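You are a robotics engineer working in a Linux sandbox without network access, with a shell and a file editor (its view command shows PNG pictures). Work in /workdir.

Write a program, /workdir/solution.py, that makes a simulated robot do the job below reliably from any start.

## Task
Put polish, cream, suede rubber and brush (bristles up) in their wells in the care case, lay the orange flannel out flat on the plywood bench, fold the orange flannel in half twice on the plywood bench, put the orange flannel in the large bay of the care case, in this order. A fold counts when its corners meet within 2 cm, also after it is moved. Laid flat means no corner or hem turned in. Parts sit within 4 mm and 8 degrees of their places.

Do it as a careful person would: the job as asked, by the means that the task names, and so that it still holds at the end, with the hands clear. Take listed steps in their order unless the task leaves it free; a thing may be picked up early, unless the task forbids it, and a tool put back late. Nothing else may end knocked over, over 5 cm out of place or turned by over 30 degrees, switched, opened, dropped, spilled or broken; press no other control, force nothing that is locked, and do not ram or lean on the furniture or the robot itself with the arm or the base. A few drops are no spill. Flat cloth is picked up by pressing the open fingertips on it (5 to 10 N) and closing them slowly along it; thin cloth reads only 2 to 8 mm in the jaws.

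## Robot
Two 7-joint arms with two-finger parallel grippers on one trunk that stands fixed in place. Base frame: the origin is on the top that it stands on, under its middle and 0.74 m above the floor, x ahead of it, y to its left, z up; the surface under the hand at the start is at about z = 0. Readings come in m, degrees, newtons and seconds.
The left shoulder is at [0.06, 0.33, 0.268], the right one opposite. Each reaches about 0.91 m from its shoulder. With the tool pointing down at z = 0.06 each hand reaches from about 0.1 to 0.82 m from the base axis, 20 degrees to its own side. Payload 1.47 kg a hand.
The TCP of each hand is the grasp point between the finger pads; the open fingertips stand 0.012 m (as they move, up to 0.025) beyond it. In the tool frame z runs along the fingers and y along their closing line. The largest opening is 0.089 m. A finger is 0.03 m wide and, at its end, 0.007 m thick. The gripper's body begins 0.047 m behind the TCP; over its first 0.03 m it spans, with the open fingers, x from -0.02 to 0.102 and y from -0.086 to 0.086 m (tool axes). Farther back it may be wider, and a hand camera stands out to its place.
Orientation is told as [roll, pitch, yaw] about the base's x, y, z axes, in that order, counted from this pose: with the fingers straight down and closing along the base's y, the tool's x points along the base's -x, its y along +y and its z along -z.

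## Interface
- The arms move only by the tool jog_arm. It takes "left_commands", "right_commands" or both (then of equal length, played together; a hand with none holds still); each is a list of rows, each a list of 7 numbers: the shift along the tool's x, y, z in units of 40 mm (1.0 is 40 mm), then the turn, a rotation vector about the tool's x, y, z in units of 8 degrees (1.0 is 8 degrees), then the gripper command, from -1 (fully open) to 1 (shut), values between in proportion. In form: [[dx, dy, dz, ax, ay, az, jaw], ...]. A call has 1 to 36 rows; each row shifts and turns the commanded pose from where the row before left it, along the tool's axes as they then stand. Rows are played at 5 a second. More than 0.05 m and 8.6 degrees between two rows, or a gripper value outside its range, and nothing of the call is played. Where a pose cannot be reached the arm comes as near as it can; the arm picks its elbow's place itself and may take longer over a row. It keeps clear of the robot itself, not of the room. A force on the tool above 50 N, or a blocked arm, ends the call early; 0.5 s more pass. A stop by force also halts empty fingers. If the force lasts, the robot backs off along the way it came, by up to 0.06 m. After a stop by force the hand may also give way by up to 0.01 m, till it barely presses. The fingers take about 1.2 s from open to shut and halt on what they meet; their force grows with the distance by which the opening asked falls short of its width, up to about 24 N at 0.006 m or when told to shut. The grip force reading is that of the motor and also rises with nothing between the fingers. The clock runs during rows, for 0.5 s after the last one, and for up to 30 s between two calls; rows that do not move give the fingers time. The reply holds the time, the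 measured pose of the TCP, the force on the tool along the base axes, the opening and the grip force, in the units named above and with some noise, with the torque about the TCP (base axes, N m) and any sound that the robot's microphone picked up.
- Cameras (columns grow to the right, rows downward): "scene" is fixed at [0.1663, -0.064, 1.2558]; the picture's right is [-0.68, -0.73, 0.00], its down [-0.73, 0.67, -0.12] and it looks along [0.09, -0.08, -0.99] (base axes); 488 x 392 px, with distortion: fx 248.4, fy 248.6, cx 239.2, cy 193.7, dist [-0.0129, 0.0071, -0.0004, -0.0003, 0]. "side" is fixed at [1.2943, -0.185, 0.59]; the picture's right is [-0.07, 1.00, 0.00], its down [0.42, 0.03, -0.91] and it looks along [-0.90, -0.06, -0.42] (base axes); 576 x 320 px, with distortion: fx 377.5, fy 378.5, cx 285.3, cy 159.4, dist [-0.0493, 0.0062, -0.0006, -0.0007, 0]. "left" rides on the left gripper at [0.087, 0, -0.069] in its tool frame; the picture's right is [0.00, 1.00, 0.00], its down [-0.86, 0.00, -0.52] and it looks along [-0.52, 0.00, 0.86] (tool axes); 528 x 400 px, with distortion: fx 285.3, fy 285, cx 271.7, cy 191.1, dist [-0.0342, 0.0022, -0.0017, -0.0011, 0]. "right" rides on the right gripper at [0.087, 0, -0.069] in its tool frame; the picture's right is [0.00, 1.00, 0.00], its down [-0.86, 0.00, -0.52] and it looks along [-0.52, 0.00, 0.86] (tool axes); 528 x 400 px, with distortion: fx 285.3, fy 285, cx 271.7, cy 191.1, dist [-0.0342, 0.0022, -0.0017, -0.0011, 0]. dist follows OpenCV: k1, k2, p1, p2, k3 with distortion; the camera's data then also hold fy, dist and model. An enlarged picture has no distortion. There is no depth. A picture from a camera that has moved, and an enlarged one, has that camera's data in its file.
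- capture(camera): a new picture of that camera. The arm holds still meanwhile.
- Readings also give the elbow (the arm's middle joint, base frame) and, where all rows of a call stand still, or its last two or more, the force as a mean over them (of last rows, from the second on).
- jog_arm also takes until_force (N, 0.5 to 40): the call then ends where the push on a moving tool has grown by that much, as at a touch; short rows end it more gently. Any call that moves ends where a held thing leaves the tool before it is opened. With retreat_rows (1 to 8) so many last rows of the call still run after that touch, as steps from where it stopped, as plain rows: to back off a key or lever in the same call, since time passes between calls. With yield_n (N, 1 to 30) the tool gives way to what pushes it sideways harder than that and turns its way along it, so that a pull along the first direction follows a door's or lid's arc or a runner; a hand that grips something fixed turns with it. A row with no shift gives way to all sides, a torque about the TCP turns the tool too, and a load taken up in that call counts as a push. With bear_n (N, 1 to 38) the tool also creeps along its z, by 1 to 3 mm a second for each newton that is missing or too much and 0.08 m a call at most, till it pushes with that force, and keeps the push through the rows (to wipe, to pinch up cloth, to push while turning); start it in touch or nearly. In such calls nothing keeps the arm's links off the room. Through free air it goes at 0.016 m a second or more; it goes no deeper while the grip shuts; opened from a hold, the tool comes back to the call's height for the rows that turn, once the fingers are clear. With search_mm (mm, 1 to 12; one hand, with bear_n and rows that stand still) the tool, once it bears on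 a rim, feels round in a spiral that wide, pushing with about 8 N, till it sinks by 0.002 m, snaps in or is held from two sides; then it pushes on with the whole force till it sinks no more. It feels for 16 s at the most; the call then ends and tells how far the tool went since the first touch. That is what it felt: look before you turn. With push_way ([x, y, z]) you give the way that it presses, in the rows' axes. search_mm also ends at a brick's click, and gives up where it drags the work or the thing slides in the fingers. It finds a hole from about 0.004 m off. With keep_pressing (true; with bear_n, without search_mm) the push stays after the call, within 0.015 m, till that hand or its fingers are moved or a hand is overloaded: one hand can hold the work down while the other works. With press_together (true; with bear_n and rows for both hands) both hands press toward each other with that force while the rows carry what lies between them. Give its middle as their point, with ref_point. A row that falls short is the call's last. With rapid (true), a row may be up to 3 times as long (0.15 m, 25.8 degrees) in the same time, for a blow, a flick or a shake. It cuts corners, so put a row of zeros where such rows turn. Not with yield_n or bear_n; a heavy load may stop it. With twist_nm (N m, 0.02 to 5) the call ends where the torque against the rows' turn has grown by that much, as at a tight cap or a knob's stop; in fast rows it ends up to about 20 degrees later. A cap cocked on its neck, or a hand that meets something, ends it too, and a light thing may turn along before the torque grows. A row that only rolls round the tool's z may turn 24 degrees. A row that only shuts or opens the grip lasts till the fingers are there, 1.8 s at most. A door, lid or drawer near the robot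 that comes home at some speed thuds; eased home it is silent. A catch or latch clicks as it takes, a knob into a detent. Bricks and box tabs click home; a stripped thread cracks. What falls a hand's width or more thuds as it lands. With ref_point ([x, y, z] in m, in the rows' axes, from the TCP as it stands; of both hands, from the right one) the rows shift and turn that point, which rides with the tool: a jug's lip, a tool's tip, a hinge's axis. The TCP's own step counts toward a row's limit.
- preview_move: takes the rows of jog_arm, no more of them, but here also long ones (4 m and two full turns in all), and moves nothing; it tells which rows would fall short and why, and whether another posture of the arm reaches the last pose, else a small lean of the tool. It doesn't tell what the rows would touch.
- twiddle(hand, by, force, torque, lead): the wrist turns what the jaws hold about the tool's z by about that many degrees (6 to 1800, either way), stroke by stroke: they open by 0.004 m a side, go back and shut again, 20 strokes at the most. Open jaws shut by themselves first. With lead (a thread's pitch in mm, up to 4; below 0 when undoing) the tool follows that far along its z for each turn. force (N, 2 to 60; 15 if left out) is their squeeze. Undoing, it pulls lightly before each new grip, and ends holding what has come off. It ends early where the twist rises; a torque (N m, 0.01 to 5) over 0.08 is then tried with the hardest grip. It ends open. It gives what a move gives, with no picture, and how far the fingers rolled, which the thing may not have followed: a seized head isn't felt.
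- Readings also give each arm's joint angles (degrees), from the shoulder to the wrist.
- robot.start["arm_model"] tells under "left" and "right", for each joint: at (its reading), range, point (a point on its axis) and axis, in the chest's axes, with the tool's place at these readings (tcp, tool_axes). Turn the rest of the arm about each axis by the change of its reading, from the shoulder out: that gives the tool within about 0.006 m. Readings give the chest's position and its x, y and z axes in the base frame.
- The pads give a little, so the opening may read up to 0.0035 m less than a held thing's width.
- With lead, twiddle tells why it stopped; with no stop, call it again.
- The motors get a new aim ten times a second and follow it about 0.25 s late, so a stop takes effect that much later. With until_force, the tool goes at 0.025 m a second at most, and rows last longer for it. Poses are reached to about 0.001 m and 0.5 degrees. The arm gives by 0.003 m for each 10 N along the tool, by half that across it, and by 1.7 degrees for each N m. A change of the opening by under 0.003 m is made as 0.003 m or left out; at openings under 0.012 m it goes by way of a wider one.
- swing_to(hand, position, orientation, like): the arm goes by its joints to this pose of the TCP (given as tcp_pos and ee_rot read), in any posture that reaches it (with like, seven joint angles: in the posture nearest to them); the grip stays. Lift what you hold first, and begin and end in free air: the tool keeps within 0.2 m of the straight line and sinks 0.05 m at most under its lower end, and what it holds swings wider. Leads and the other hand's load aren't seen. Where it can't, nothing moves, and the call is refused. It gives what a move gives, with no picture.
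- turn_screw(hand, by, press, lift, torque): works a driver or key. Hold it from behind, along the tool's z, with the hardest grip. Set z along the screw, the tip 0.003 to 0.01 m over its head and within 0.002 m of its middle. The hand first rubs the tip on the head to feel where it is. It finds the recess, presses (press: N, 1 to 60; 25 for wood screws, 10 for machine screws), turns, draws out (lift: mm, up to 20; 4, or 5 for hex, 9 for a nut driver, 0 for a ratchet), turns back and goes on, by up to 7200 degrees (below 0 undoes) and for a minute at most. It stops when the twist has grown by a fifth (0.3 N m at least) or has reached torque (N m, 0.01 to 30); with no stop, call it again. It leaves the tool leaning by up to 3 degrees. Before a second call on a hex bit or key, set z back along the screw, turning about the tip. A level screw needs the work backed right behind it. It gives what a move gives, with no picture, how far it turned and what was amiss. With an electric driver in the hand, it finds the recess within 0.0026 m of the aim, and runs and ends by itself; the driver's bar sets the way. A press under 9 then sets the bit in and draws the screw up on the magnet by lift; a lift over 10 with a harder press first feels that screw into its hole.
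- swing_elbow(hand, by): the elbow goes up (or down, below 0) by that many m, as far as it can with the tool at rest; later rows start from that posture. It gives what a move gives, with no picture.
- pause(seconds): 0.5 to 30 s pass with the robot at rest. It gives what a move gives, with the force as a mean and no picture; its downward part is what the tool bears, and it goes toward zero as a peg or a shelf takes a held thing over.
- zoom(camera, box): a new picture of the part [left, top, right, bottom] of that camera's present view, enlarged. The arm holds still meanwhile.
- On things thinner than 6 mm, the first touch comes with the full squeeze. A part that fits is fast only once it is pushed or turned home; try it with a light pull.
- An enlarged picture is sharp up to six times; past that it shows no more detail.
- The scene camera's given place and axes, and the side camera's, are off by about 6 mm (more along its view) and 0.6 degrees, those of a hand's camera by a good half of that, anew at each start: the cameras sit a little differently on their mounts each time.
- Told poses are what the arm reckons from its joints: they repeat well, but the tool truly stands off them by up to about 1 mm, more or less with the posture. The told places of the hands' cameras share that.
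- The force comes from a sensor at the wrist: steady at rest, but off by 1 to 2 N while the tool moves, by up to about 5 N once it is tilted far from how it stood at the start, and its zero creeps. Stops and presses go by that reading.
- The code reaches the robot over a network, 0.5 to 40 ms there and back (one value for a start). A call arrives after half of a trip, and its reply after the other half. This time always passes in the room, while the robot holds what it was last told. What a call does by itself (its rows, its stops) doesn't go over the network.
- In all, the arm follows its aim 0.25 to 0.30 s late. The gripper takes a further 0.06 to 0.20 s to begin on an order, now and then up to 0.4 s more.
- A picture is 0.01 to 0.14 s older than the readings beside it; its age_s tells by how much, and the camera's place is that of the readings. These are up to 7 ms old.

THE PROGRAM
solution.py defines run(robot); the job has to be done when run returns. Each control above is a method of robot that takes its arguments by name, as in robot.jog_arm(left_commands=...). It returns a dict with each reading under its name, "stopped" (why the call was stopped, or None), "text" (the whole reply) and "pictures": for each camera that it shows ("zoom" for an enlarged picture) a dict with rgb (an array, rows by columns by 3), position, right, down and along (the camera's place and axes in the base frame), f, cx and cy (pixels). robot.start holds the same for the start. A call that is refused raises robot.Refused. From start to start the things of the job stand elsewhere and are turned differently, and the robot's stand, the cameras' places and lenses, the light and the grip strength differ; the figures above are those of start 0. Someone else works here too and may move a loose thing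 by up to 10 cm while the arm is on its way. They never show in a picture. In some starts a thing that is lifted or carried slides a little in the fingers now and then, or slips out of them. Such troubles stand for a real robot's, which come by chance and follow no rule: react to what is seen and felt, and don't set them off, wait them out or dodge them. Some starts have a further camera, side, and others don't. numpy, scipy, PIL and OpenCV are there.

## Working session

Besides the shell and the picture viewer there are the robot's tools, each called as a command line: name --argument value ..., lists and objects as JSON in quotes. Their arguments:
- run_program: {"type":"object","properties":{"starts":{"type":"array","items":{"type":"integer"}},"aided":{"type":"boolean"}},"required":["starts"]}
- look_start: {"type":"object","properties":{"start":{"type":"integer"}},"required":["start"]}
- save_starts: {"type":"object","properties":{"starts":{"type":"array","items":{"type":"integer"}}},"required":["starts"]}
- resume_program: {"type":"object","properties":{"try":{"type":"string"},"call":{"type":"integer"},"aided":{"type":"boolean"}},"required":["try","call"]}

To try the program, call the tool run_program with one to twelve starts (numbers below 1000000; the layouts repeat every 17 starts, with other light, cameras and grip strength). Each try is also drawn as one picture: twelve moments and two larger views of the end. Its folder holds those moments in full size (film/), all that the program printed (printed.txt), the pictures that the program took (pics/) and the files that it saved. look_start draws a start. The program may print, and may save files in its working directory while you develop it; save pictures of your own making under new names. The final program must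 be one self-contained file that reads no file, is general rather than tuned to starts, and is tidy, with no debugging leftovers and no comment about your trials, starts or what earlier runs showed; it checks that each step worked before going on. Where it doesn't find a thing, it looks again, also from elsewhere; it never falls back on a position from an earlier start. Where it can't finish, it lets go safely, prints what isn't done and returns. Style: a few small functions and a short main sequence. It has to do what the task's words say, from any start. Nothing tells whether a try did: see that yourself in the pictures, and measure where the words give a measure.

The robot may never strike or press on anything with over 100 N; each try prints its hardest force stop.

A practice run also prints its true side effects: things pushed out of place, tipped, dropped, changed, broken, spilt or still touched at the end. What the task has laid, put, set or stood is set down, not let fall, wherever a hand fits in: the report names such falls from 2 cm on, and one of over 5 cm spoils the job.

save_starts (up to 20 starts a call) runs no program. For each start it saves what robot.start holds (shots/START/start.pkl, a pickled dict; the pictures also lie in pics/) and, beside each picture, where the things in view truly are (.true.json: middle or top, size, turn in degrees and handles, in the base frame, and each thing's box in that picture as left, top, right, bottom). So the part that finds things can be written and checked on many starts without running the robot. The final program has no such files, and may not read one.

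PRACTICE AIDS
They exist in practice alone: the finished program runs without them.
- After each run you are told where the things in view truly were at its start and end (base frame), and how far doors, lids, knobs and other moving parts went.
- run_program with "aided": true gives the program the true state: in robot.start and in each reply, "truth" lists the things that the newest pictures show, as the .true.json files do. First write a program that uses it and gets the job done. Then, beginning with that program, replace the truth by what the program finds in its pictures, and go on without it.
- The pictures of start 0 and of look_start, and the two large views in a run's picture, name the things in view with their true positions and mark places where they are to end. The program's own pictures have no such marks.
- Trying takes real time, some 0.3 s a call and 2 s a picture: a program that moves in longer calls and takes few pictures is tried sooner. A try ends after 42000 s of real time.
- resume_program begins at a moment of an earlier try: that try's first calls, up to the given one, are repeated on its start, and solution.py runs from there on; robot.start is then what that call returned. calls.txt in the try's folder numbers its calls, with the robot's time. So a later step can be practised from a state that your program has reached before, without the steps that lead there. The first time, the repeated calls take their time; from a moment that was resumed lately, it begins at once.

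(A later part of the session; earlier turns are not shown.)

View /tmp/m.png

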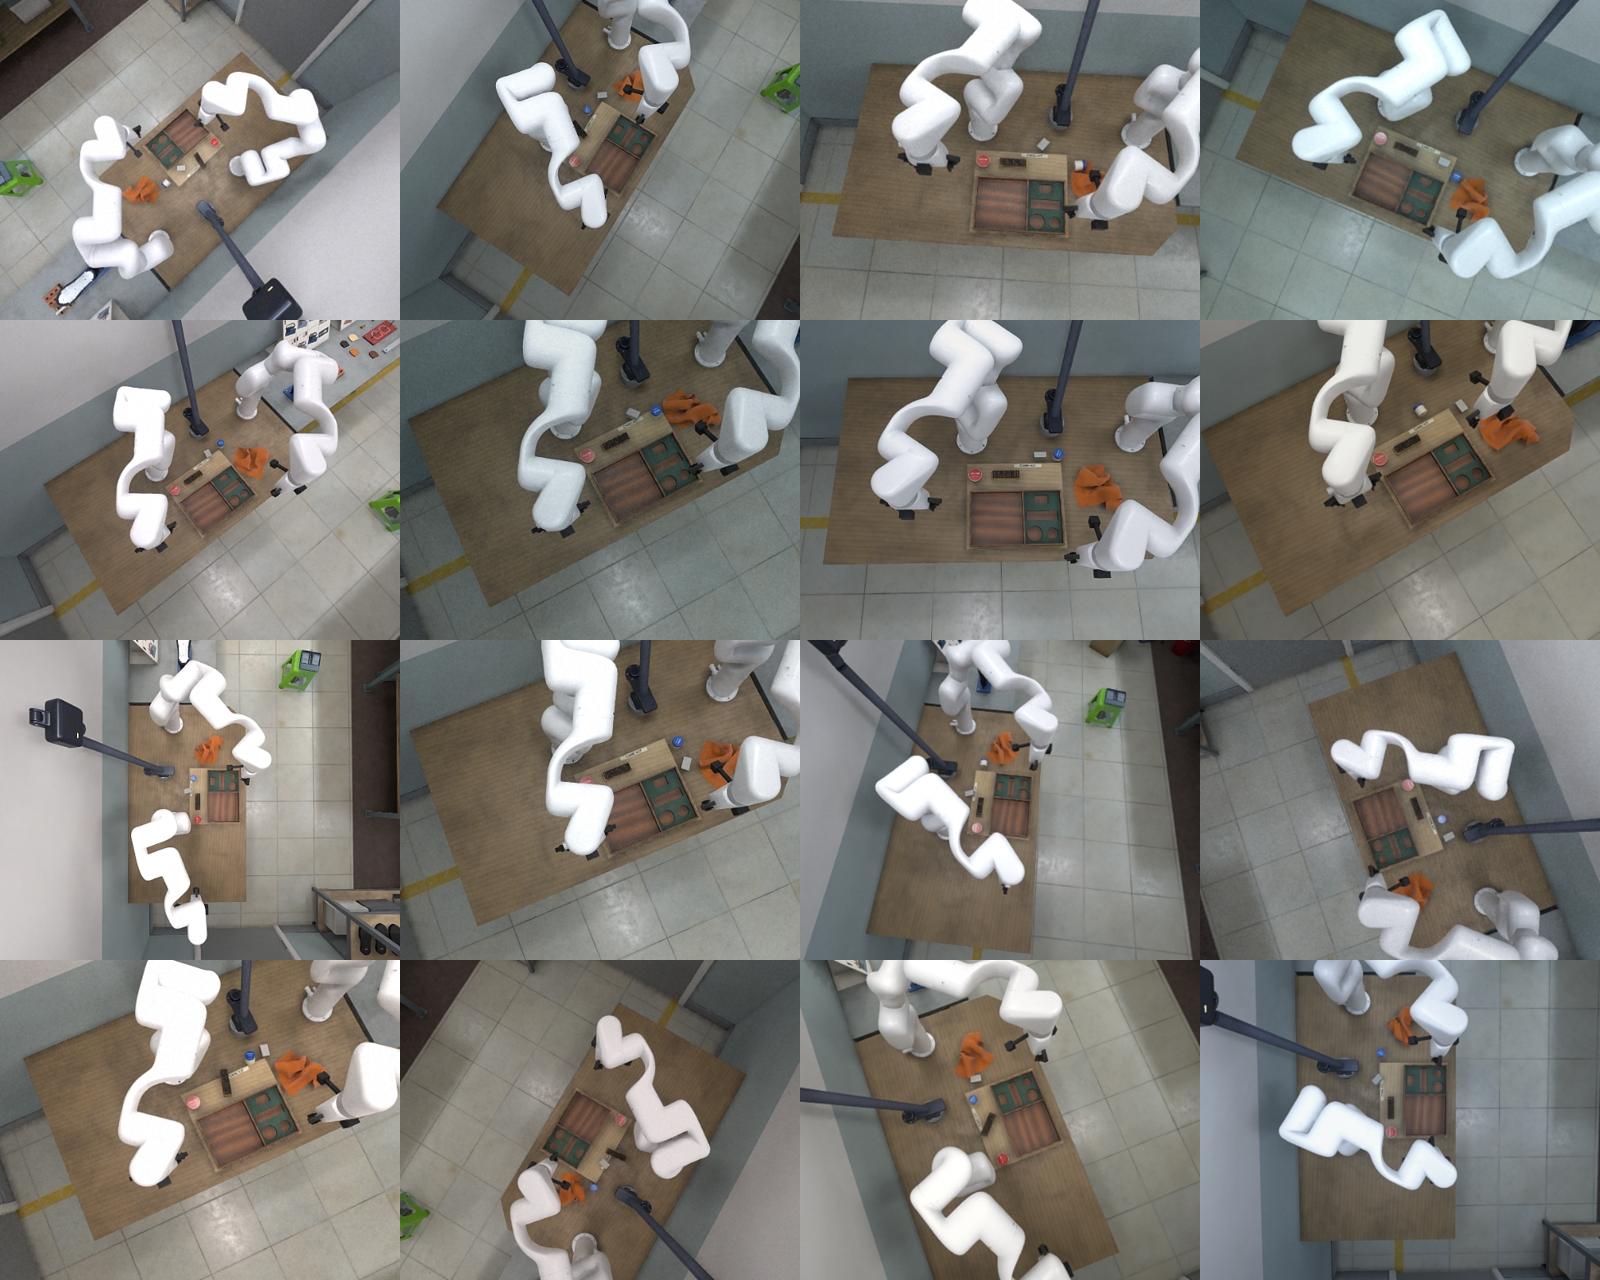

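```bash
mkdir -p /workdir/dev; cd /workdir; cat > dev/lib0.py <<'E'
import numpy as np, cv2, pickle, json
from scipy.spatial.transform import Rotation as Rot
DOWN = np.diag([-1.0, 1.0, -1.0])
def ori(yaw=0., pitch=0., roll=0.):
    return Rot.from_euler('xyz', [roll, pitch, yaw], degrees=True).as_matrix() @ DOWN
class Bot:
    def __init__(s, robot):
        s.r = robot; s.last = robot.start
        s.jaw = {h: 1-2*min(robot.start[h+'_grip_width']/0.0887,1) for h in ('left','right')}
    def pos(s,h): return np.array(s.last[h+'_tcp_pos'],float)
    def rot(s,h):
        r,p,y = s.last[h+'_ee_rot']; return ori(y,p,r)
    def rows(s,h,way,step=0.04,turn=7.5,n=None):
        p,R = s.pos(h), s.rot(h); out=[]
        for q,Q,j in way:
            q = p if q is None else np.array(q,float); Q = R if Q is None else Q
            if j is not None: s.jaw[h]=j
            rv = Rot.from_matrix(R.T@Q).as_rotvec()
            k = n or max(1,int(np.ceil(max(np.linalg.norm(q-p)/step, np.degrees(np.linalg.norm(rv))/turn))))
            d=(q-p)/k; dR=Rot.from_rotvec(rv/k).as_matrix()
            for i in range(k):
                out.append([*(R.T@d/0.04), *(np.degrees(rv/k)/8), s.jaw[h]]); R=R@dR
            p=q
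        return [[float(x) for x in r] for r in out]
    def go(s,h,p=None,R=None,jaw=None,step=0.04,**kw):
        rows=s.rows(h,[(p,R,jaw)],step)
        for i in range(0,len(rows),36):
            s.last=s.r.jog_arm(**{h+'_commands':rows[i:i+36]},**kw)
            if s.last['stopped']: print('stopped',s.last['stopped']); break
        return s.last
E
cat > dev/e1.py <<'E'
def run(robot):
    b=Bot(robot)
    print(robot.start.get('truth'))
    r=b.go('right',[0.36,-0.10,0.25],ori(0,25))
    print(r['text']); print(r.keys(), r['pictures'].keys())
    r=robot.capture(camera='right'); print(r['text']); print(r.keys(), r['pictures'].keys())
    r=robot.zoom(camera='right',box=[132,100,396,300]); print(r['text']); print({k:(v.shape if k=='rgb' else v) for k,v in r['pictures']['zoom'].items()})
    r=b.go('left',[0.42,0.23,0.25],ori(0,25)); print(r['text'])
    r=robot.capture(camera='left')
    r=robot.zoom(camera='left',box=[132,50,396,250])
    r=b.go('right',[0.46,-0.07,0.15],ori(0,25)); print(r['text'])
    r=robot.capture(camera='right')
    r=robot.zoom(camera='right',box=[132,50,396,250])
    r=robot.zoom(camera='side',box=[240,160,420,260])
    r=robot.zoom(camera='scene',box=[130,120,290,260]); print({k:(v.shape if k=='rgb' else v) for k,v in r['pictures']['zoom'].items()})
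    print(r['truth'])
E
cat dev/lib0.py dev/e1.py > solution.py
```

```text
(no output)
```

run_program --starts '[0]' --aided true

```text
start 0: the program ran to its end; ended at 5 s after 11 calls; force stops 0; side effects: none; picture: runs/002_start0/film.png
truly, at the start (base frame, m): red polish tin middle [0.272, -0.315, 0.025], turned 90.0 degrees; blue cream jar middle [0.285, 0.074, 0.02], turned -176.0 degrees; shoe brush middle [0.247, -0.17, 0.028], turned 169.0 degrees; grey suede rubber middle [0.292, -0.058, 0.024], turned -130.0 degrees; orange flannel middle [0.347, 0.228, 0.019], its own corners [[0.432, 0.246, 0.001], [0.34, 0.307, 0.001], [0.243, 0.209, 0.011], [0.421, 0.149, 0.005]], 28% lying open; plywood bench top [0.202, -0.21, 0.0], turned 90.0 degrees; large bay of the care case top [0.442, -0.233, 0.017], turned 90.0 degrees; wooden care case middle [0.442, -0.16, 0.027], turned 90.0 degrees; care kit board middle [0.387, -0.16, 0.006], turned 90.0 degrees
truly, at the end (base frame, m): red polish tin middle [0.272, -0.315, 0.025], turned 90.0 degrees; blue cream jar middle [0.285, 0.074, 0.02], turned -176.0 degrees; shoe brush middle [0.247, -0.17, 0.028], turned 169.0 degrees; grey suede rubber middle [0.292, -0.058, 0.024], turned -130.0 degrees; orange flannel middle [0.347, 0.228, 0.019], its own corners [[0.432, 0.246, 0.001], [0.34, 0.307, 0.001], [0.243, 0.209, 0.011], [0.421, 0.149, 0.005]], 28% lying open; plywood bench top [0.202, -0.21, 0.0], turned 90.0 degrees; large bay of the care case top [0.442, -0.233, 0.017], turned 90.0 degrees; wooden care case middle [0.442, -0.16, 0.027], turned 90.0 degrees; care kit board middle [0.387, -0.16, 0.006], turned 90.0 degrees
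01, 0.0001, 0.268]
chest axes: [[1.0, 0.0001, 0.0], [-0.0001, 1.0, 0.0], [0.0, 0.0, 1.0]]
clock: 5.3
left_tcp_pos: [0.4196, 0.2298, 0.25]
left_ee_rot: [-0.1, 25.1, 0.1]
left_ft_force: [0.3, 0.1, 0.0]
left_wrist_torque: [0.0, 0.03, 0.01]
left_grip_width: 0.0887
left_gripper_force: 0.0
left_joint angles: [-4.9, 1.3, 17.2, 110.5, 4.9, 92.8, -168.4]
left_elbow: [0.118, 0.3191, 0.5601]
right_tcp_pos: [0.46, -0.0703, 0.1493]
right_ee_rot: [0.1, 25.3, 0.2]
right_ft_force: [0.7, 0.0, 0.5]
right_wrist_torque: [-0.02, 0.05, 0.0]
right_grip_width: 0.0887
right_gripper_force: 0.0
right_joint angles: [69.7, 35.2, -53.8, 95.9, 34.1, 90.1, -173.5]
right_elbow: [0.1669, -0.1622, 0.4901]
right joints allow a turn about the tool's z of: [360.0, -10.0]
chest position: [0.0, 0.0001, 0.268]
chest axes: [[1.0, 0.0001, -0.0001], [-0.0001, 1.0, 0.0], [0.0001, 0.0, 1.0]]
{'position': array([ 0.1663, -0.064 ,  1.2558]), 'right': array([-0.6782, -0.7349,  0.    ]), 'down': array([-0.7296,  0.6733, -0.1195]), 'along': array([ 0.0878, -0.081 , -0.9928]), 'f': 693.7, 'cx': 325.8, 'cy': 206.0, 'age_s': 0.04, 'rgb': (392, 488, 3)}
[{'name': 'red polish tin', 'centre': [0.272, -0.315, 0.025], 'size': [0.054, 0.054, 0.025], 'yaw': 90.0, 'tilt': 0, 'foot_top_z': [0.012, 0.037]}, {'name': 'blue cream jar', 'centre': [0.285, 0.074, 0.02], 'size': [0.04, 0.04, 0.042], 'yaw': -176.0, 'tilt': 90, 'foot_top_z': [-0.008, 0.047]}, {'name': 'shoe brush', 'centre': [0.247, -0.17, 0.028], 'size': [0.114, 0.034, 0.032], 'yaw': 169.0, 'tilt': 0, 'foot_top_z': [0.012, 0.044]}, {'name': 'grey suede rubber', 'centre': [0.292, -0.058, 0.024], 'size': [0.05, 0.032, 0.024], 'yaw': -130.0, 'tilt': 0, 'foot_top_z': [0.012, 0.036]}, {'name': 'orange flannel', 'centre': [0.347, 0.228, 0.019], 'corners': [[0.421, 0.311, 0.005],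 [0.243, 0.209, 0.011], [0.286, 0.136, 0.012], [0.421, 0.149, 0.005]], 'top_z': 0.058, 'own_corners': [[0.432, 0.246, 0.001], [0.34, 0.307, 0.001], [0.243, 0.209, 0.011], [0.421, 0.149, 0.005]], 'lies_open': 0.28}, {'name': 'plywood bench', 'top': [0.202, -0.21, 0.0], 'size': [1.32, 0.78], 'yaw': 90.0}, {'name': 'large bay of the care case', 'top': [0.442, -0.233, 0.017], 'size': [0.192, 0.196], 'yaw': 90.0}, {'name': 'wooden care case', 'centre': [0.442, -0.16, 0.027], 'size': [0.35, 0.21, 0.03], 'yaw': 90.0, 'tilt': 0, 'foot_top_z': [0.012, 0.042]}, {'name': 'care kit board', 'centre': [0.387, -0.16, 0.006], 'size': [0.38, 0.34, 0.012], 'yaw': 90.0, 'tilt': 0, 'foot_top_z': [0.0, 0.012]}]
```

```bash
cd /workdir; ls runs/002_start0 runs/002_start0/pics; cat runs/002_start0/calls.txt; head -70 runs/002_start0/printed.txt | cut -c1-400 | grep -v -e chest -e ^left_
```

```text
runs/002_start0:
calls.txt
film
film.png
pics
printed.txt
solution.py

runs/002_start0/pics:
000_left.json
000_left.png
000_right.json
000_right.png
000_scene.json
000_scene.png
000_side.json
000_side.png
002_right.json
002_right.png
003_zoom.json
003_zoom.png
005_left.json
005_left.png
006_zoom.json
006_zoom.png
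009_right.json
009_right.png
010_zoom.json
010_zoom.png
011_zoom.json
011_zoom.png
012_zoom.json
012_zoom.png
1 1.8 s jog_arm
2 1.8 s capture
3 1.8 s zoom
4 3.7 s jog_arm
5 3.7 s capture
6 3.7 s zoom
7 5.3 s jog_arm
8 5.3 s capture
9 5.3 s zoom
10 5.3 s zoom
11 5.3 s zoom
[{'name': 'red polish tin', 'centre': [0.272, -0.315, 0.025], 'size': [0.054, 0.054, 0.025], 'yaw': 90.0, 'tilt': 0, 'foot_top_z': [0.012, 0.037]}, {'name': 'blue cream jar', 'centre': [0.285, 0.074, 0.02], 'size': [0.04, 0.04, 0.042], 'yaw': -176.0, 'tilt': 90, 'foot_top_z': [-0.008, 0.047]}, {'name': 'shoe brush', 'centre': [0.247, -0.17, 0.028], 'size': [0.114, 0.034, 0.032], 'yaw': 169.0, 'til
clock: 1.8
right_tcp_pos: [0.3604, -0.0996, 0.2495]
right_ee_rot: [-0.3, 24.8, -0.1]
right_ft_force: [0.1, -0.2, 0.1]
right_wrist_torque: [0.02, 0.02, -0.02]
right_grip_width: 0.0887
right_gripper_force: 0.0
right_joint angles: [90.1, -1.3, -59.8, 113.2, 11.0, 89.3, -151.7]
right_elbow: [0.1049, -0.3101, 0.5619]
right joints allow a turn about the tool's z of: [320.0, -20.0]
taken
dict_keys(['stopped', 'text', 'taken', 'truth', 'pictures']) dict_keys(['right'])
1.97 times; it has an f, cx and cy of its own
{'position': array([ 0.3106, -0.0994,  0.3487]), 'right': array([-0.0014,  1.    , -0.0042]), 'down': array([0.9942, 0.0019, 0.1076]), 'along': array([ 0.1076, -0.004 , -0.9942]), 'f': 562.1, 'cx': 279.0, 'cy': 181.0, 'age_s': 0.029, 'rgb': (399, 528, 3)}
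clock: 3.7
right_tcp_pos: [0.36, -0.0997, 0.2496]
right_ee_rot: [-0.1, 24.8, 0.0]
right_ft_force: [0.1, 0.1, -0.1]
right_wrist_torque: [-0.02, 0.03, 0.0]
right_grip_width: 0.0887
right_gripper_force: 0.1
right_joint angles: [90.1, -1.7, -59.6, 113.4, 10.8, 89.1, -151.5]
right_elbow: [0.105, -0.3121, 0.562]
left joints allow a turn about the tool's z of: [0.0, -340.0]
clock: 5.3
right_tcp_pos: [0.46, -0.0703, 0.1493]
right_ee_rot: [0.1, 25.3, 0.2]
right_ft_force: [0.7, 0.0, 0.5]
right_wrist_torque: [-0.02, 0.05, 0.0]
right_grip_width: 0.0887
right_gripper_force: 0.0
right_joint angles: [69.7, 35.2, -53.8, 95.9, 34.1, 90.1, -173.5]
right_elbow: [0.1669, -0.1622, 0.4901]
right joints allow a turn about the tool's z of: [360.0, -10.0]
{'position': array([ 0.1663, -0.064 ,  1.2558]), 'right': array([-0.6782, -0.7349,  0.    ]), 'down': array([-0.7296,  0.6733, -0.1195]), 'along': array([ 0.0878, -0.081 , -0.9928]), 'f': 693.7, 'cx': 325.8, 'cy': 206.0, 'age_s': 0.04, 'rgb': (392, 488, 3)}
[{'name': 'red polish tin', 'centre': [0.272, -0.315, 0.025], 'size': [0.054, 0.054, 0.025], 'yaw': 90.0, 'tilt': 0, 'foot_top_z': [0.012, 0.037]}, {'name': 'blue cream jar', 'centre': [0.285, 0.074, 0.02], 'size': [0.04, 0.04, 0.042], 'yaw': -176.0, 'tilt': 90, 'foot_top_z': [-0.008, 0.047]}, {'name': 'shoe brush', 'centre': [0.247, -0.17, 0.028], 'size': [0.114, 0.034, 0.032], 'yaw': 169.0, 'til
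```

```bash
cd /workdir; cat > dev/mont.py <<'E'
import sys
from PIL import Image, ImageDraw
def mont(files,out,cols=3,w=528,h=400):
    rows=(len(files)+cols-1)//cols
    W=Image.new('RGB',(cols*w,rows*h))
    for k,f in enumerate(files):
        i=Image.open(f).convert('RGB'); s=min(w/i.width,h/i.height); i=i.resize((int(i.width*s),int(i.height*s)),Image.LANCZOS)
        ImageDraw.Draw(i).text((2,2),'/'.join(f.split('/')[-3::2]),fill=(255,255,0))
        W.paste(i,(k%cols*w,k//cols*h))
    W.save(out)
if __name__=='__main__':
    a=sys.argv[1:]; cols=3; w,h=528,400
    if a[0].isdigit(): cols=int(a.pop(0))
    if a[0].isdigit(): w=int(a.pop(0)); h=w*400//528
    mont(a,'/tmp/m.png',cols,w,h)
E
cd runs/002_start0/pics; python3 /workdir/dev/mont.py 002_right.png 003_zoom.png 005_left.png 006_zoom.png 009_right.png 010_zoom.png 011_zoom.png 012_zoom.png
```

```text
(no output)
```

View /tmp/m.png

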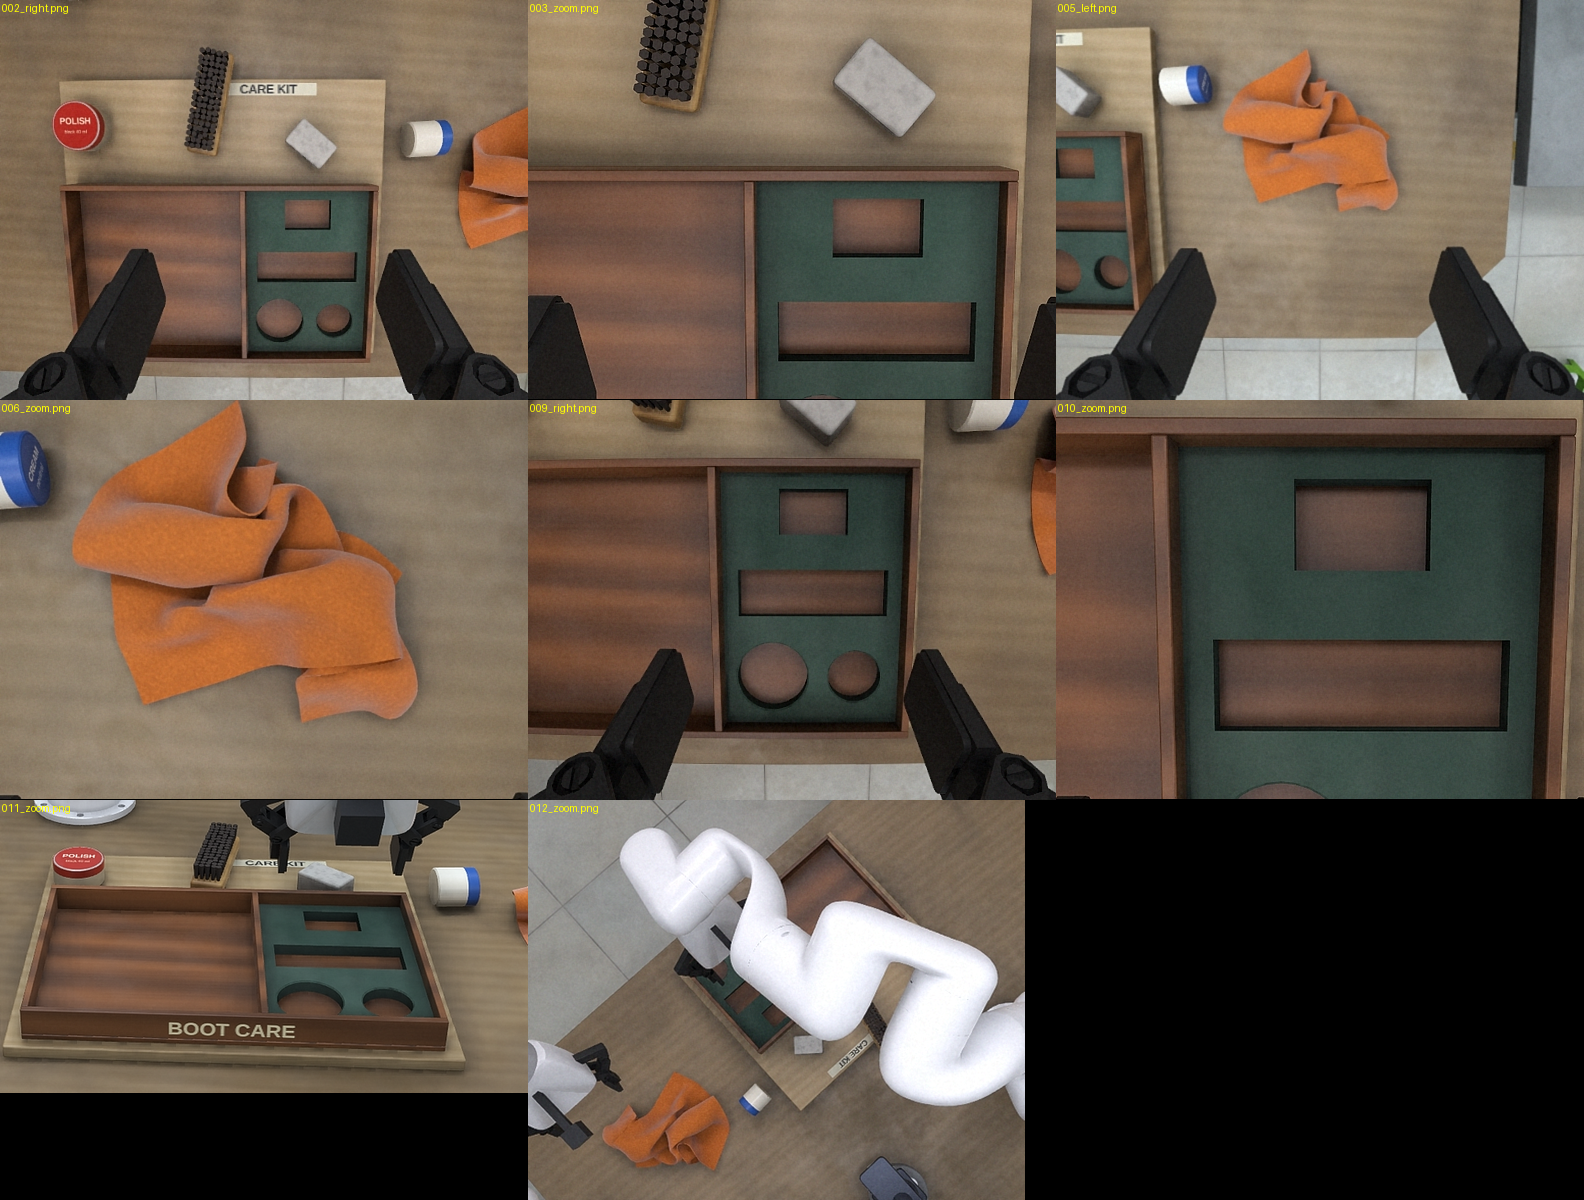

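```bash
cd /workdir; cat > dev/e2.py <<'E'
import time
def show(b,h,tag=''):
    r=b.last; print(tag,'t',r['clock'],r[h+'_tcp_pos'],r[h+'_ee_rot'],'F',r[h+'_ft_force'],'w',r[h+'_grip_width'],r[h+'_gripper_force'],r['stopped'])
def fl(r):
    return [t for t in r['truth'] if 'flannel' in t['name']]
def run(robot):
    b=Bot(robot); h='right'
    b.go(h,[0.35,-0.55,0.05],ori(-90)); show(b,h)
    print(b.last['text'])
    for j in (-1,-0.6,-0.2,0.2,0.6,0.8,1):
        b.go(h,[0.35,-0.55,0.035],ori(-90),jaw=j)
        b.last=robot.jog_arm(right_commands=[[0,0,0,0,0,0,j]]); show(b,h,'jaw %s'%j)
        b.go(h,[0.35,-0.55,0.0],ori(-90),step=0.002,until_force=3); show(b,h,'  touch')
        b.last=robot.pause(seconds=0.5); show(b,h,'  pause')
    print(b.last['text'])
    b.last=robot.jog_arm(right_commands=[[0,0,0.1,0,0,0,1]]); show(b,h,'push4')
    for i in range(3):
        b.last=robot.jog_arm(right_commands=[[0,0,0,0,0,0,1]]*2); show(b,h,'zero')
    b.go(h,[0.35,-0.55,0.15],ori(-90),jaw=-1); show(b,h)
    h='left'
    b.go(h,[0.42,0.23,0.25],ori(0,25)); r=robot.capture(camera='left'); t=fl(r)[0]; print(t)
    c=np.array(t['own_corners'][3]); m=np.array(t['centre'])
    p=c+np.array([-0.015,0.02,0]); p[2]=0.06
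    b.go(h,p,ori(45),jaw=0); show(b,h); robot.capture(camera='left')
    p[2]=0; b.go(h,p,None,step=0.004,until_force=3); show(b,h)
    b.last=robot.jog_arm(left_commands=[[0,0,0,0,0,0,0]]*3+[[0,0,0,0,0,0,j] for j in np.linspace(0.1,1,10)]+[[0,0,0,0,0,0,1]]*3,bear_n=7); b.jaw[h]=1; show(b,h); print(b.last['text'])
    robot.capture(camera='left'); robot.zoom(camera='side',box=[380,130,560,250])
    b.go(h,[0.38,0.2,0.2]); show(b,h); robot.capture(camera='left'); robot.capture(camera='side')
    b.go(h,[0.38,0.2,0.48]); show(b,h); robot.capture(camera='left'); r=robot.capture(camera='side'); print(fl(r))
    b.last=robot.pause(seconds=2); r=robot.capture(camera='side'); print(fl(r))
E
cat dev/lib0.py dev/e2.py > solution.py
```

```text
(no output)
```

run_program --starts '[0]' --aided true

```text
start 0: the program ran to its end; ended at 67 s after 50 calls; force stops 0; side effects: care flannel is still touched; picture: runs/003_start0/film.png
truly, at the start (base frame, m): red polish tin middle [0.272, -0.315, 0.025], turned 90.0 degrees; blue cream jar middle [0.285, 0.074, 0.02], turned -176.0 degrees; shoe brush middle [0.247, -0.17, 0.028], turned 169.0 degrees; grey suede rubber middle [0.292, -0.058, 0.024], turned -130.0 degrees; orange flannel middle [0.347, 0.228, 0.019], its own corners [[0.432, 0.246, 0.001], [0.34, 0.307, 0.001], [0.243, 0.209, 0.011], [0.421, 0.149, 0.005]], 28% lying open; plywood bench top [0.202, -0.21, 0.0], turned 90.0 degrees; large bay of the care case top [0.442, -0.233, 0.017], turned 90.0 degrees; wooden care case middle [0.442, -0.16, 0.027], turned 90.0 degrees; care kit board middle [0.387, -0.16, 0.006], turned 90.0 degrees
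truly, at the end (base frame, m): red polish tin middle [0.272, -0.315, 0.025], turned 90.0 degrees; blue cream jar middle [0.285, 0.074, 0.02], turned -176.0 degrees; shoe brush middle [0.247, -0.17, 0.028], turned 169.0 degrees; grey suede rubber middle [0.292, -0.058, 0.024], turned -130.0 degrees; orange flannel middle [0.363, 0.182, 0.288], its own corners [[0.429, 0.222, 0.208], [0.375, 0.154, 0.104], [0.367, 0.131, 0.229], [0.38, 0.19, 0.446]], 13% lying open; plywood bench top [0.202, -0.21, 0.0], turned 90.0 degrees; large bay of the care case top [0.442, -0.233, 0.017], turned 90.0 degrees; care kit board middle [0.387, -0.16, 0.006], turned 90.0 degrees; wooden care case middle [0.442, -0.16, 0.027], turned 90.0 degrees
347, 0.228, 0.019], 'corners': [[0.421, 0.311, 0.005], [0.243, 0.209, 0.011], [0.286, 0.136, 0.012], [0.421, 0.149, 0.005]], 'top_z': 0.058, 'own_corners': [[0.432, 0.246, 0.001], [0.34, 0.307, 0.001], [0.243, 0.209, 0.011], [0.421, 0.149, 0.005]], 'lies_open': 0.28}
 t 47.8 [0.4076, 0.1694, 0.0599] [-0.1, -0.2, 44.8] F [-0.3, 0.1, 0.2] w 0.0449 0.0 None
stopped stopped in row 11 (left hand): the force on the tool changed by as much as was asked; the commanded pose now lies on the row's line, as far along as the tool got
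 t 50.5 [0.4065, 0.169, 0.0252] [0.0, -0.2, 44.9] F [0.4, -0.2, 1.6] w 0.0449 0.1 stopped in row 11 (left hand): the force on the tool changed by as much as was asked; the commanded pose now lies on the row's line, as far along as the tool got
 t 60.2 [0.4068, 0.1691, 0.0264] [-0.3, -0.4, 45.2] F [-0.3, 0.8, 7.1] w 0.0027 6.1 None
clock: 60.2
left_tcp_pos: [0.4068, 0.1691, 0.0264]
left_ee_rot: [-0.3, -0.4, 45.2]
left_ft_force: [-0.3, 0.8, 7.1]
left_mean force: [-0.4, 0.67, 7.09]
left_wrist_torque: [0.06, 0.02, 0.0]
left_grip_width: 0.0027
left_gripper_force: 6.1
left_joint angles: [1.5, 8.4, 22.3, 147.6, -8.2, 24.5, -103.8]
left_elbow: [0.15, 0.308, 0.551]
right_tcp_pos: [0.3504, -0.5511, 0.1459]
right_ee_rot: [-0.1, 0.2, -90.0]
right_ft_force: [0.6, -0.2, -0.1]
right_mean force: [0.45, 0.05, -0.08]
right_wrist_torque: [0.03, 0.07, 0.01]
right_grip_width: 0.0887
right_gripper_force: 0.0
right_joint angles: [37.8, -41.5, -70.2, 142.3, -44.2, 63.1, -92.6]
right_elbow: [-0.0531, -0.48, 0.4991]
left joints allow a turn about the tool's z of: [110.0, -290.0]
chest position: [-0.0001, 0.0001, 0.268]
chest axes: [[1.0, 0.0, 0.0001], [0.0, 1.0, 0.0], [-0.0001, 0.0, 1.0]]
 t 61.8 [0.3797, 0.2005, 0.1983] [-0.4, -0.3, 45.1] F [-0.1, 0.0, 0.0] w 0.0027 5.2 None
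 t 64.0 [0.3821, 0.1998, 0.4799] [-0.1, 0.0, 45.1] F [0.3, 0.0, -0.3] w 0.0027 5.4 None
[{'name': 'orange flannel', 'centre': [0.36, 0.183, 0.288], 'corners': [[0.28, 0.201, 0.204], [0.272, 0.163, 0.22], [0.361, 0.118, 0.231], [0.422, 0.232, 0.208]], 'top_z': 0.474, 'own_corners': [[0.422, 0.232, 0.208], [0.368, 0.156, 0.105], [0.361, 0.118, 0.231], [0.38, 0.19, 0.447]], 'lies_open': 0.13}]
[{'name': 'orange flannel', 'centre': [0.363, 0.182, 0.288], 'corners': [[0.379, 0.247, 0.206], [0.276, 0.186, 0.209], [0.295, 0.14, 0.224], [0.414, 0.157, 0.142]], 'top_z': 0.473, 'own_corners': [[0.429, 0.222, 0.208], [0.374, 0.154, 0.104], [0.368, 0.131, 0.229], [0.38, 0.19, 0.446]], 'lies_open': 0.13}]
```

```bash
cd /workdir; d=$(ls -d runs/* | tail -1); cat $d/printed.txt | grep -v -e ^chest | cut -c1-500; ls $d/pics/*.png
```

```text
 t 3.2 [0.3492, -0.5503, 0.0508] [-0.4, 0.1, -90.2] F [0.2, 0.2, 0.0] w 0.0887 0.0 None
clock: 3.2
left_tcp_pos: [0.5146, 0.0343, 0.3239]
left_ee_rot: [0.0, -0.1, 0.0]
left_ft_force: [-0.2, 0.1, 0.0]
left_wrist_torque: [-0.01, -0.03, 0.0]
left_grip_width: 0.0887
left_gripper_force: 0.1
left_joint angles: [10.5, 14.1, 26.7, 85.2, -6.4, 82.2, -142.7]
left_elbow: [0.171, 0.286, 0.5411]
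right_tcp_pos: [0.3492, -0.5503, 0.0508]
right_ee_rot: [-0.4, 0.1, -90.2]
right_ft_force: [0.2, 0.2, 0.0]
right_wrist_torque: [-0.03, 0.03, 0.01]
right_grip_width: 0.0887
right_gripper_force: 0.0
right_joint angles: [52.2, -37.1, -93.4, 146.2, -55.4, 47.3, -87.1]
right_elbow: [-0.0081, -0.5038, 0.5]
right joints allow a turn about the tool's z of: [300.0, -100.0]
jaw -1 t 4.8 [0.3505, -0.5495, 0.0347] [0.4, 0.0, -89.6] F [-0.2, 0.1, 0.0] w 0.0887 0.0 None
stopped stopped in row 14 (right hand): the force on the tool changed by as much as was asked; the commanded pose now lies on the row's line, as far along as the tool got
  touch t 8.0 [0.3506, -0.5502, 0.0128] [0.1, -0.1, -89.9] F [0.1, -0.5, 0.3] w 0.0887 0.1 stopped in row 14 (right hand): the force on the tool changed by as much as was asked; the commanded pose now lies on the row's line, as far along as the tool got
  pause t 9.1 [0.3506, -0.5501, 0.0129] [0.2, -0.1, -89.9] F [0.0, -0.5, 0.1] w 0.0887 0.1 None
jaw -0.6 t 11.1 [0.3499, -0.549, 0.0346] [-0.1, 0.1, -90.4] F [0.0, -0.3, 0.2] w 0.0707 0.2 None
stopped stopped in row 10 (right hand): the force on the tool changed by as much as was asked; the commanded pose now lies on the row's line, as far along as the tool got
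  touch t 13.6 [0.35, -0.5509, 0.019] [-0.1, 0.1, -89.9] F [-0.4, 0.0, 0.9] w 0.0707 0.1 stopped in row 10 (right hand): the force on the tool changed by as much as was asked; the commanded pose now lies on the row's line, as far along as the tool got
  pause t 14.7 [0.35, -0.5509, 0.0191] [-0.1, 0.1, -89.9] F [-0.5, -0.4, 0.8] w 0.0707 0.1 None
jaw -0.2 t 16.7 [0.3497, -0.5495, 0.0346] [-0.1, 0.1, -89.9] F [0.2, 0.1, -0.1] w 0.0529 0.0 None
stopped stopped in row 8 (right hand): the force on the tool changed by as much as was asked; the commanded pose now lies on the row's line, as far along as the tool got
  touch t 18.8 [0.3498, -0.5497, 0.0227] [0.2, -0.2, -89.9] F [0.2, -0.3, 0.7] w 0.0529 0.1 stopped in row 8 (right hand): the force on the tool changed by as much as was asked; the commanded pose now lies on the row's line, as far along as the tool got
  pause t 19.8 [0.3497, -0.5496, 0.0227] [0.2, -0.2, -89.9] F [0.1, -0.3, 0.7] w 0.0529 0.0 None
jaw 0.2 t 21.8 [0.3508, -0.55, 0.0355] [-0.1, 0.1, -90.3] F [0.0, 0.1, -0.1] w 0.036 0.0 None
stopped stopped in row 7 (right hand): the force on the tool changed by as much as was asked; the commanded pose now lies on the row's line, as far along as the tool got
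  touch t 23.8 [0.351, -0.5502, 0.0252] [-0.1, 0.0, -90.3] F [-0.1, -0.7, 0.2] w 0.036 0.0 stopped in row 7 (right hand): the force on the tool changed by as much as was asked; the commanded pose now lies on the row's line, as far along as the tool got
  pause t 24.8 [0.351, -0.55, 0.0252] [-0.1, 0.0, -90.3] F [0.0, -0.8, 0.4] w 0.036 0.0 None
jaw 0.6 t 26.2 [0.3492, -0.5499, 0.0345] [-0.1, 0.0, -89.8] F [0.1, -0.2, -0.1] w 0.018 0.0 None
stopped stopped in row 7 (right hand): the force on the tool changed by as much as was asked; the commanded pose now lies on the row's line, as far along as the tool got
  touch t 28.1 [0.3496, -0.5499, 0.0257] [-0.1, 0.0, -89.8] F [-0.2, -0.2, 0.5] w 0.018 0.0 stopped in row 7 (right hand): the force on the tool changed by as much as was asked; the commanded pose now lies on the row's line, as far along as the tool got
  pause t 29.1 [0.3495, -0.5499, 0.0257] [-0.1, 0.0, -89.8] F [0.0, -0.2, 0.4] w 0.018 0.0 None
jaw 0.8 t 31.1 [0.3492, -0.5499, 0.0347] [-0.1, 0.0, -89.8] F [-0.1, -0.1, 0.2] w 0.008 0.1 None
stopped stopped in row 7 (right hand): the force on the tool changed by as much as was asked; the commanded pose now lies on the row's line, as far along as the tool got
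  touch t 33.0 [0.3503, -0.5506, 0.0255] [0.2, -0.1, -90.1] F [-0.1, -0.2, 0.5] w 0.008 0.1 stopped in row 7 (right hand): the force on the tool changed by as much as was asked; the commanded pose now lies on the row's line, as far along as the tool got
  pause t 34.0 [0.3502, -0.5504, 0.0255] [0.2, -0.1, -90.1] F [0.1, -0.2, 0.6] w 0.008 0.0 None
jaw 1 t 36.0 [0.3493, -0.5494, 0.0348] [0.2, -0.1, -90.1] F [-0.1, 0.1, 0.1] w 0.0 19.0 None
stopped stopped in row 8 (right hand): the force on the tool changed by as much as was asked; the commanded pose now lies on the row's line, as far along as the tool got
  touch t 38.1 [0.3494, -0.5493, 0.0248] [0.2, -0.1, -90.1] F [0.0, -0.1, 0.3] w 0.0 19.0 stopped in row 8 (right hand): the force on the tool changed by as much as was asked; the commanded pose now lies on the row's line, as far along as the tool got
  pause t 39.1 [0.3493, -0.5492, 0.0248] [0.2, -0.1, -90.1] F [0.1, -0.1, 0.2] w 0.0 19.0 None
clock: 39.1
left_tcp_pos: [0.5147, 0.0343, 0.3239]
left_ee_rot: [0.0, 0.0, 0.0]
left_ft_force: [0.2, 0.0, -0.1]
left_mean force: [0.06, 0.03, 0.13]
left_wrist_torque: [0.0, 0.03, 0.0]
left_grip_width: 0.0887
left_gripper_force: 0.1
left_joint angles: [10.5, 14.1, 26.7, 85.2, -6.4, 82.2, -142.7]
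left_elbow: [0.171, 0.286, 0.541]
right_tcp_pos: [0.3493, -0.5492, 0.0248]
right_ee_rot: [0.2, -0.1, -90.1]
right_ft_force: [0.1, -0.1, 0.2]
right_mean force: [-0.06, -0.07, 0.3]
right_wrist_torque: [-0.01, -0.02, 0.02]
right_grip_width: 0.0
right_gripper_force: 19.0
right_joint angles: [58.2, -36.7, -101.7, 146.4, -59.8, 42.5, -84.5]
right_elbow: [0.007, -0.5129, 0.4971]
push4 t 39.8 [0.3494, -0.5492, 0.0247] [0.1, -0.1, -90.1] F [-4.7, 1.8, 12.8] w 0.0 19.7 None
zero t 40.8 [0.3494, -0.5492, 0.0247] [0.1, -0.1, -90.1] F [-4.9, 2.0, 12.6] w 0.0 19.0 None
zero t 41.7 [0.3494, -0.5492, 0.0247] [0.1, -0.1, -90.1] F [-4.7, 1.8, 12.7] w 0.0 19.2 None
zero t 42.6 [0.3494, -0.5492, 0.0247] [0.1, -0.1, -90.1] F [-4.9, 1.8, 13.1] w 0.0 19.2 None
 t 44.0 [0.3501, -0.5515, 0.1462] [0.1, 0.2, -90.0] F [0.0, -0.2, -0.2] w 0.0789 0.1 None
{'name': 'orange flannel', 'centre': [0.347, 0.228, 0.019], 'corners': [[0.421, 0.311, 0.005], [0.243, 0.209, 0.011], [0.286, 0.136, 0.012], [0.421, 0.149, 0.005]], 'top_z': 0.058, 'own_corners': [[0.432, 0.246, 0.001], [0.34, 0.307, 0.001], [0.243, 0.209, 0.011], [0.421, 0.149, 0.005]], 'lies_open': 0.28}
 t 47.8 [0.4076, 0.1694, 0.0599] [-0.1, -0.2, 44.8] F [-0.3, 0.1, 0.2] w 0.0449 0.0 None
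stopped stopped in row 11 (left hand): the force on the tool changed by as much as was asked; the commanded pose now lies on the row's line, as far along as the tool got
 t 50.5 [0.4065, 0.169, 0.0252] [0.0, -0.2, 44.9] F [0.4, -0.2, 1.6] w 0.0449 0.1 stopped in row 11 (left hand): the force on the tool changed by as much as was asked; the commanded pose now lies on the row's line, as far along as the tool got
 t 60.2 [0.4068, 0.1691, 0.0264] [-0.3, -0.4, 45.2] F [-0.3, 0.8, 7.1] w 0.0027 6.1 None
clock: 60.2
left_tcp_pos: [0.4068, 0.1691, 0.0264]
left_ee_rot: [-0.3, -0.4, 45.2]
left_ft_force: [-0.3, 0.8, 7.1]
left_mean force: [-0.4, 0.67, 7.09]
left_wrist_torque: [0.06, 0.02, 0.0]
left_grip_width: 0.0027
left_gripper_force: 6.1
left_joint angles: [1.5, 8.4, 22.3, 147.6, -8.2, 24.5, -103.8]
left_elbow: [0.15, 0.308, 0.551]
right_tcp_pos: [0.3504, -0.5511, 0.1459]
right_ee_rot: [-0.1, 0.2, -90.0]
right_ft_force: [0.6, -0.2, -0.1]
right_mean force: [0.45, 0.05, -0.08]
right_wrist_torque: [0.03, 0.07, 0.01]
right_grip_width: 0.0887
right_gripper_force: 0.0
right_joint angles: [37.8, -41.5, -70.2, 142.3, -44.2, 63.1, -92.6]
right_elbow: [-0.0531, -0.48, 0.4991]
left joints allow a turn about the tool's z of: [110.0, -290.0]
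 t 61.8 [0.3797, 0.2005, 0.1983] [-0.4, -0.3, 45.1] F [-0.1, 0.0, 0.0] w 0.0027 5.2 None
 t 64.0 [0.3821, 0.1998, 0.4799] [-0.1, 0.0, 45.1] F [0.3, 0.0, -0.3] w 0.0027 5.4 None
[{'name': 'orange flannel', 'centre': [0.36, 0.183, 0.288], 'corners': [[0.28, 0.201, 0.204], [0.272, 0.163, 0.22], [0.361, 0.118, 0.231], [0.422, 0.232, 0.208]], 'top_z': 0.474, 'own_corners': [[0.422, 0.232, 0.208], [0.368, 0.156, 0.105], [0.361, 0.118, 0.231], [0.38, 0.19, 0.447]], 'lies_open': 0.13}]
[{'name': 'orange flannel', 'centre': [0.363, 0.182, 0.288], 'corners': [[0.379, 0.247, 0.206], [0.276, 0.186, 0.209], [0.295, 0.14, 0.224], [0.414, 0.157, 0.142]], 'top_z': 0.473, 'own_corners': [[0.429, 0.222, 0.208], [0.374, 0.154, 0.104], [0.368, 0.131, 0.229], [0.38, 0.19, 0.446]], 'lies_open': 0.13}]
runs/003_start0/pics/000_left.png
runs/003_start0/pics/000_right.png
runs/003_start0/pics/000_scene.png
runs/003_start0/pics/000_side.png
runs/003_start0/pics/043_left.png
runs/003_start0/pics/046_left.png
runs/003_start0/pics/050_left.png
runs/003_start0/pics/051_zoom.png
runs/003_start0/pics/053_left.png
runs/003_start0/pics/054_side.png
runs/003_start0/pics/056_left.png
runs/003_start0/pics/057_side.png
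runs/003_start0/pics/060_side.png
```

```bash
cd /workdir/runs/003_start0/pics; python3 /workdir/dev/mont.py 046_left.png 050_left.png 051_zoom.png 053_left.png 054_side.png 056_left.png 057_side.png 060_side.png
```

```text
(no output)
```

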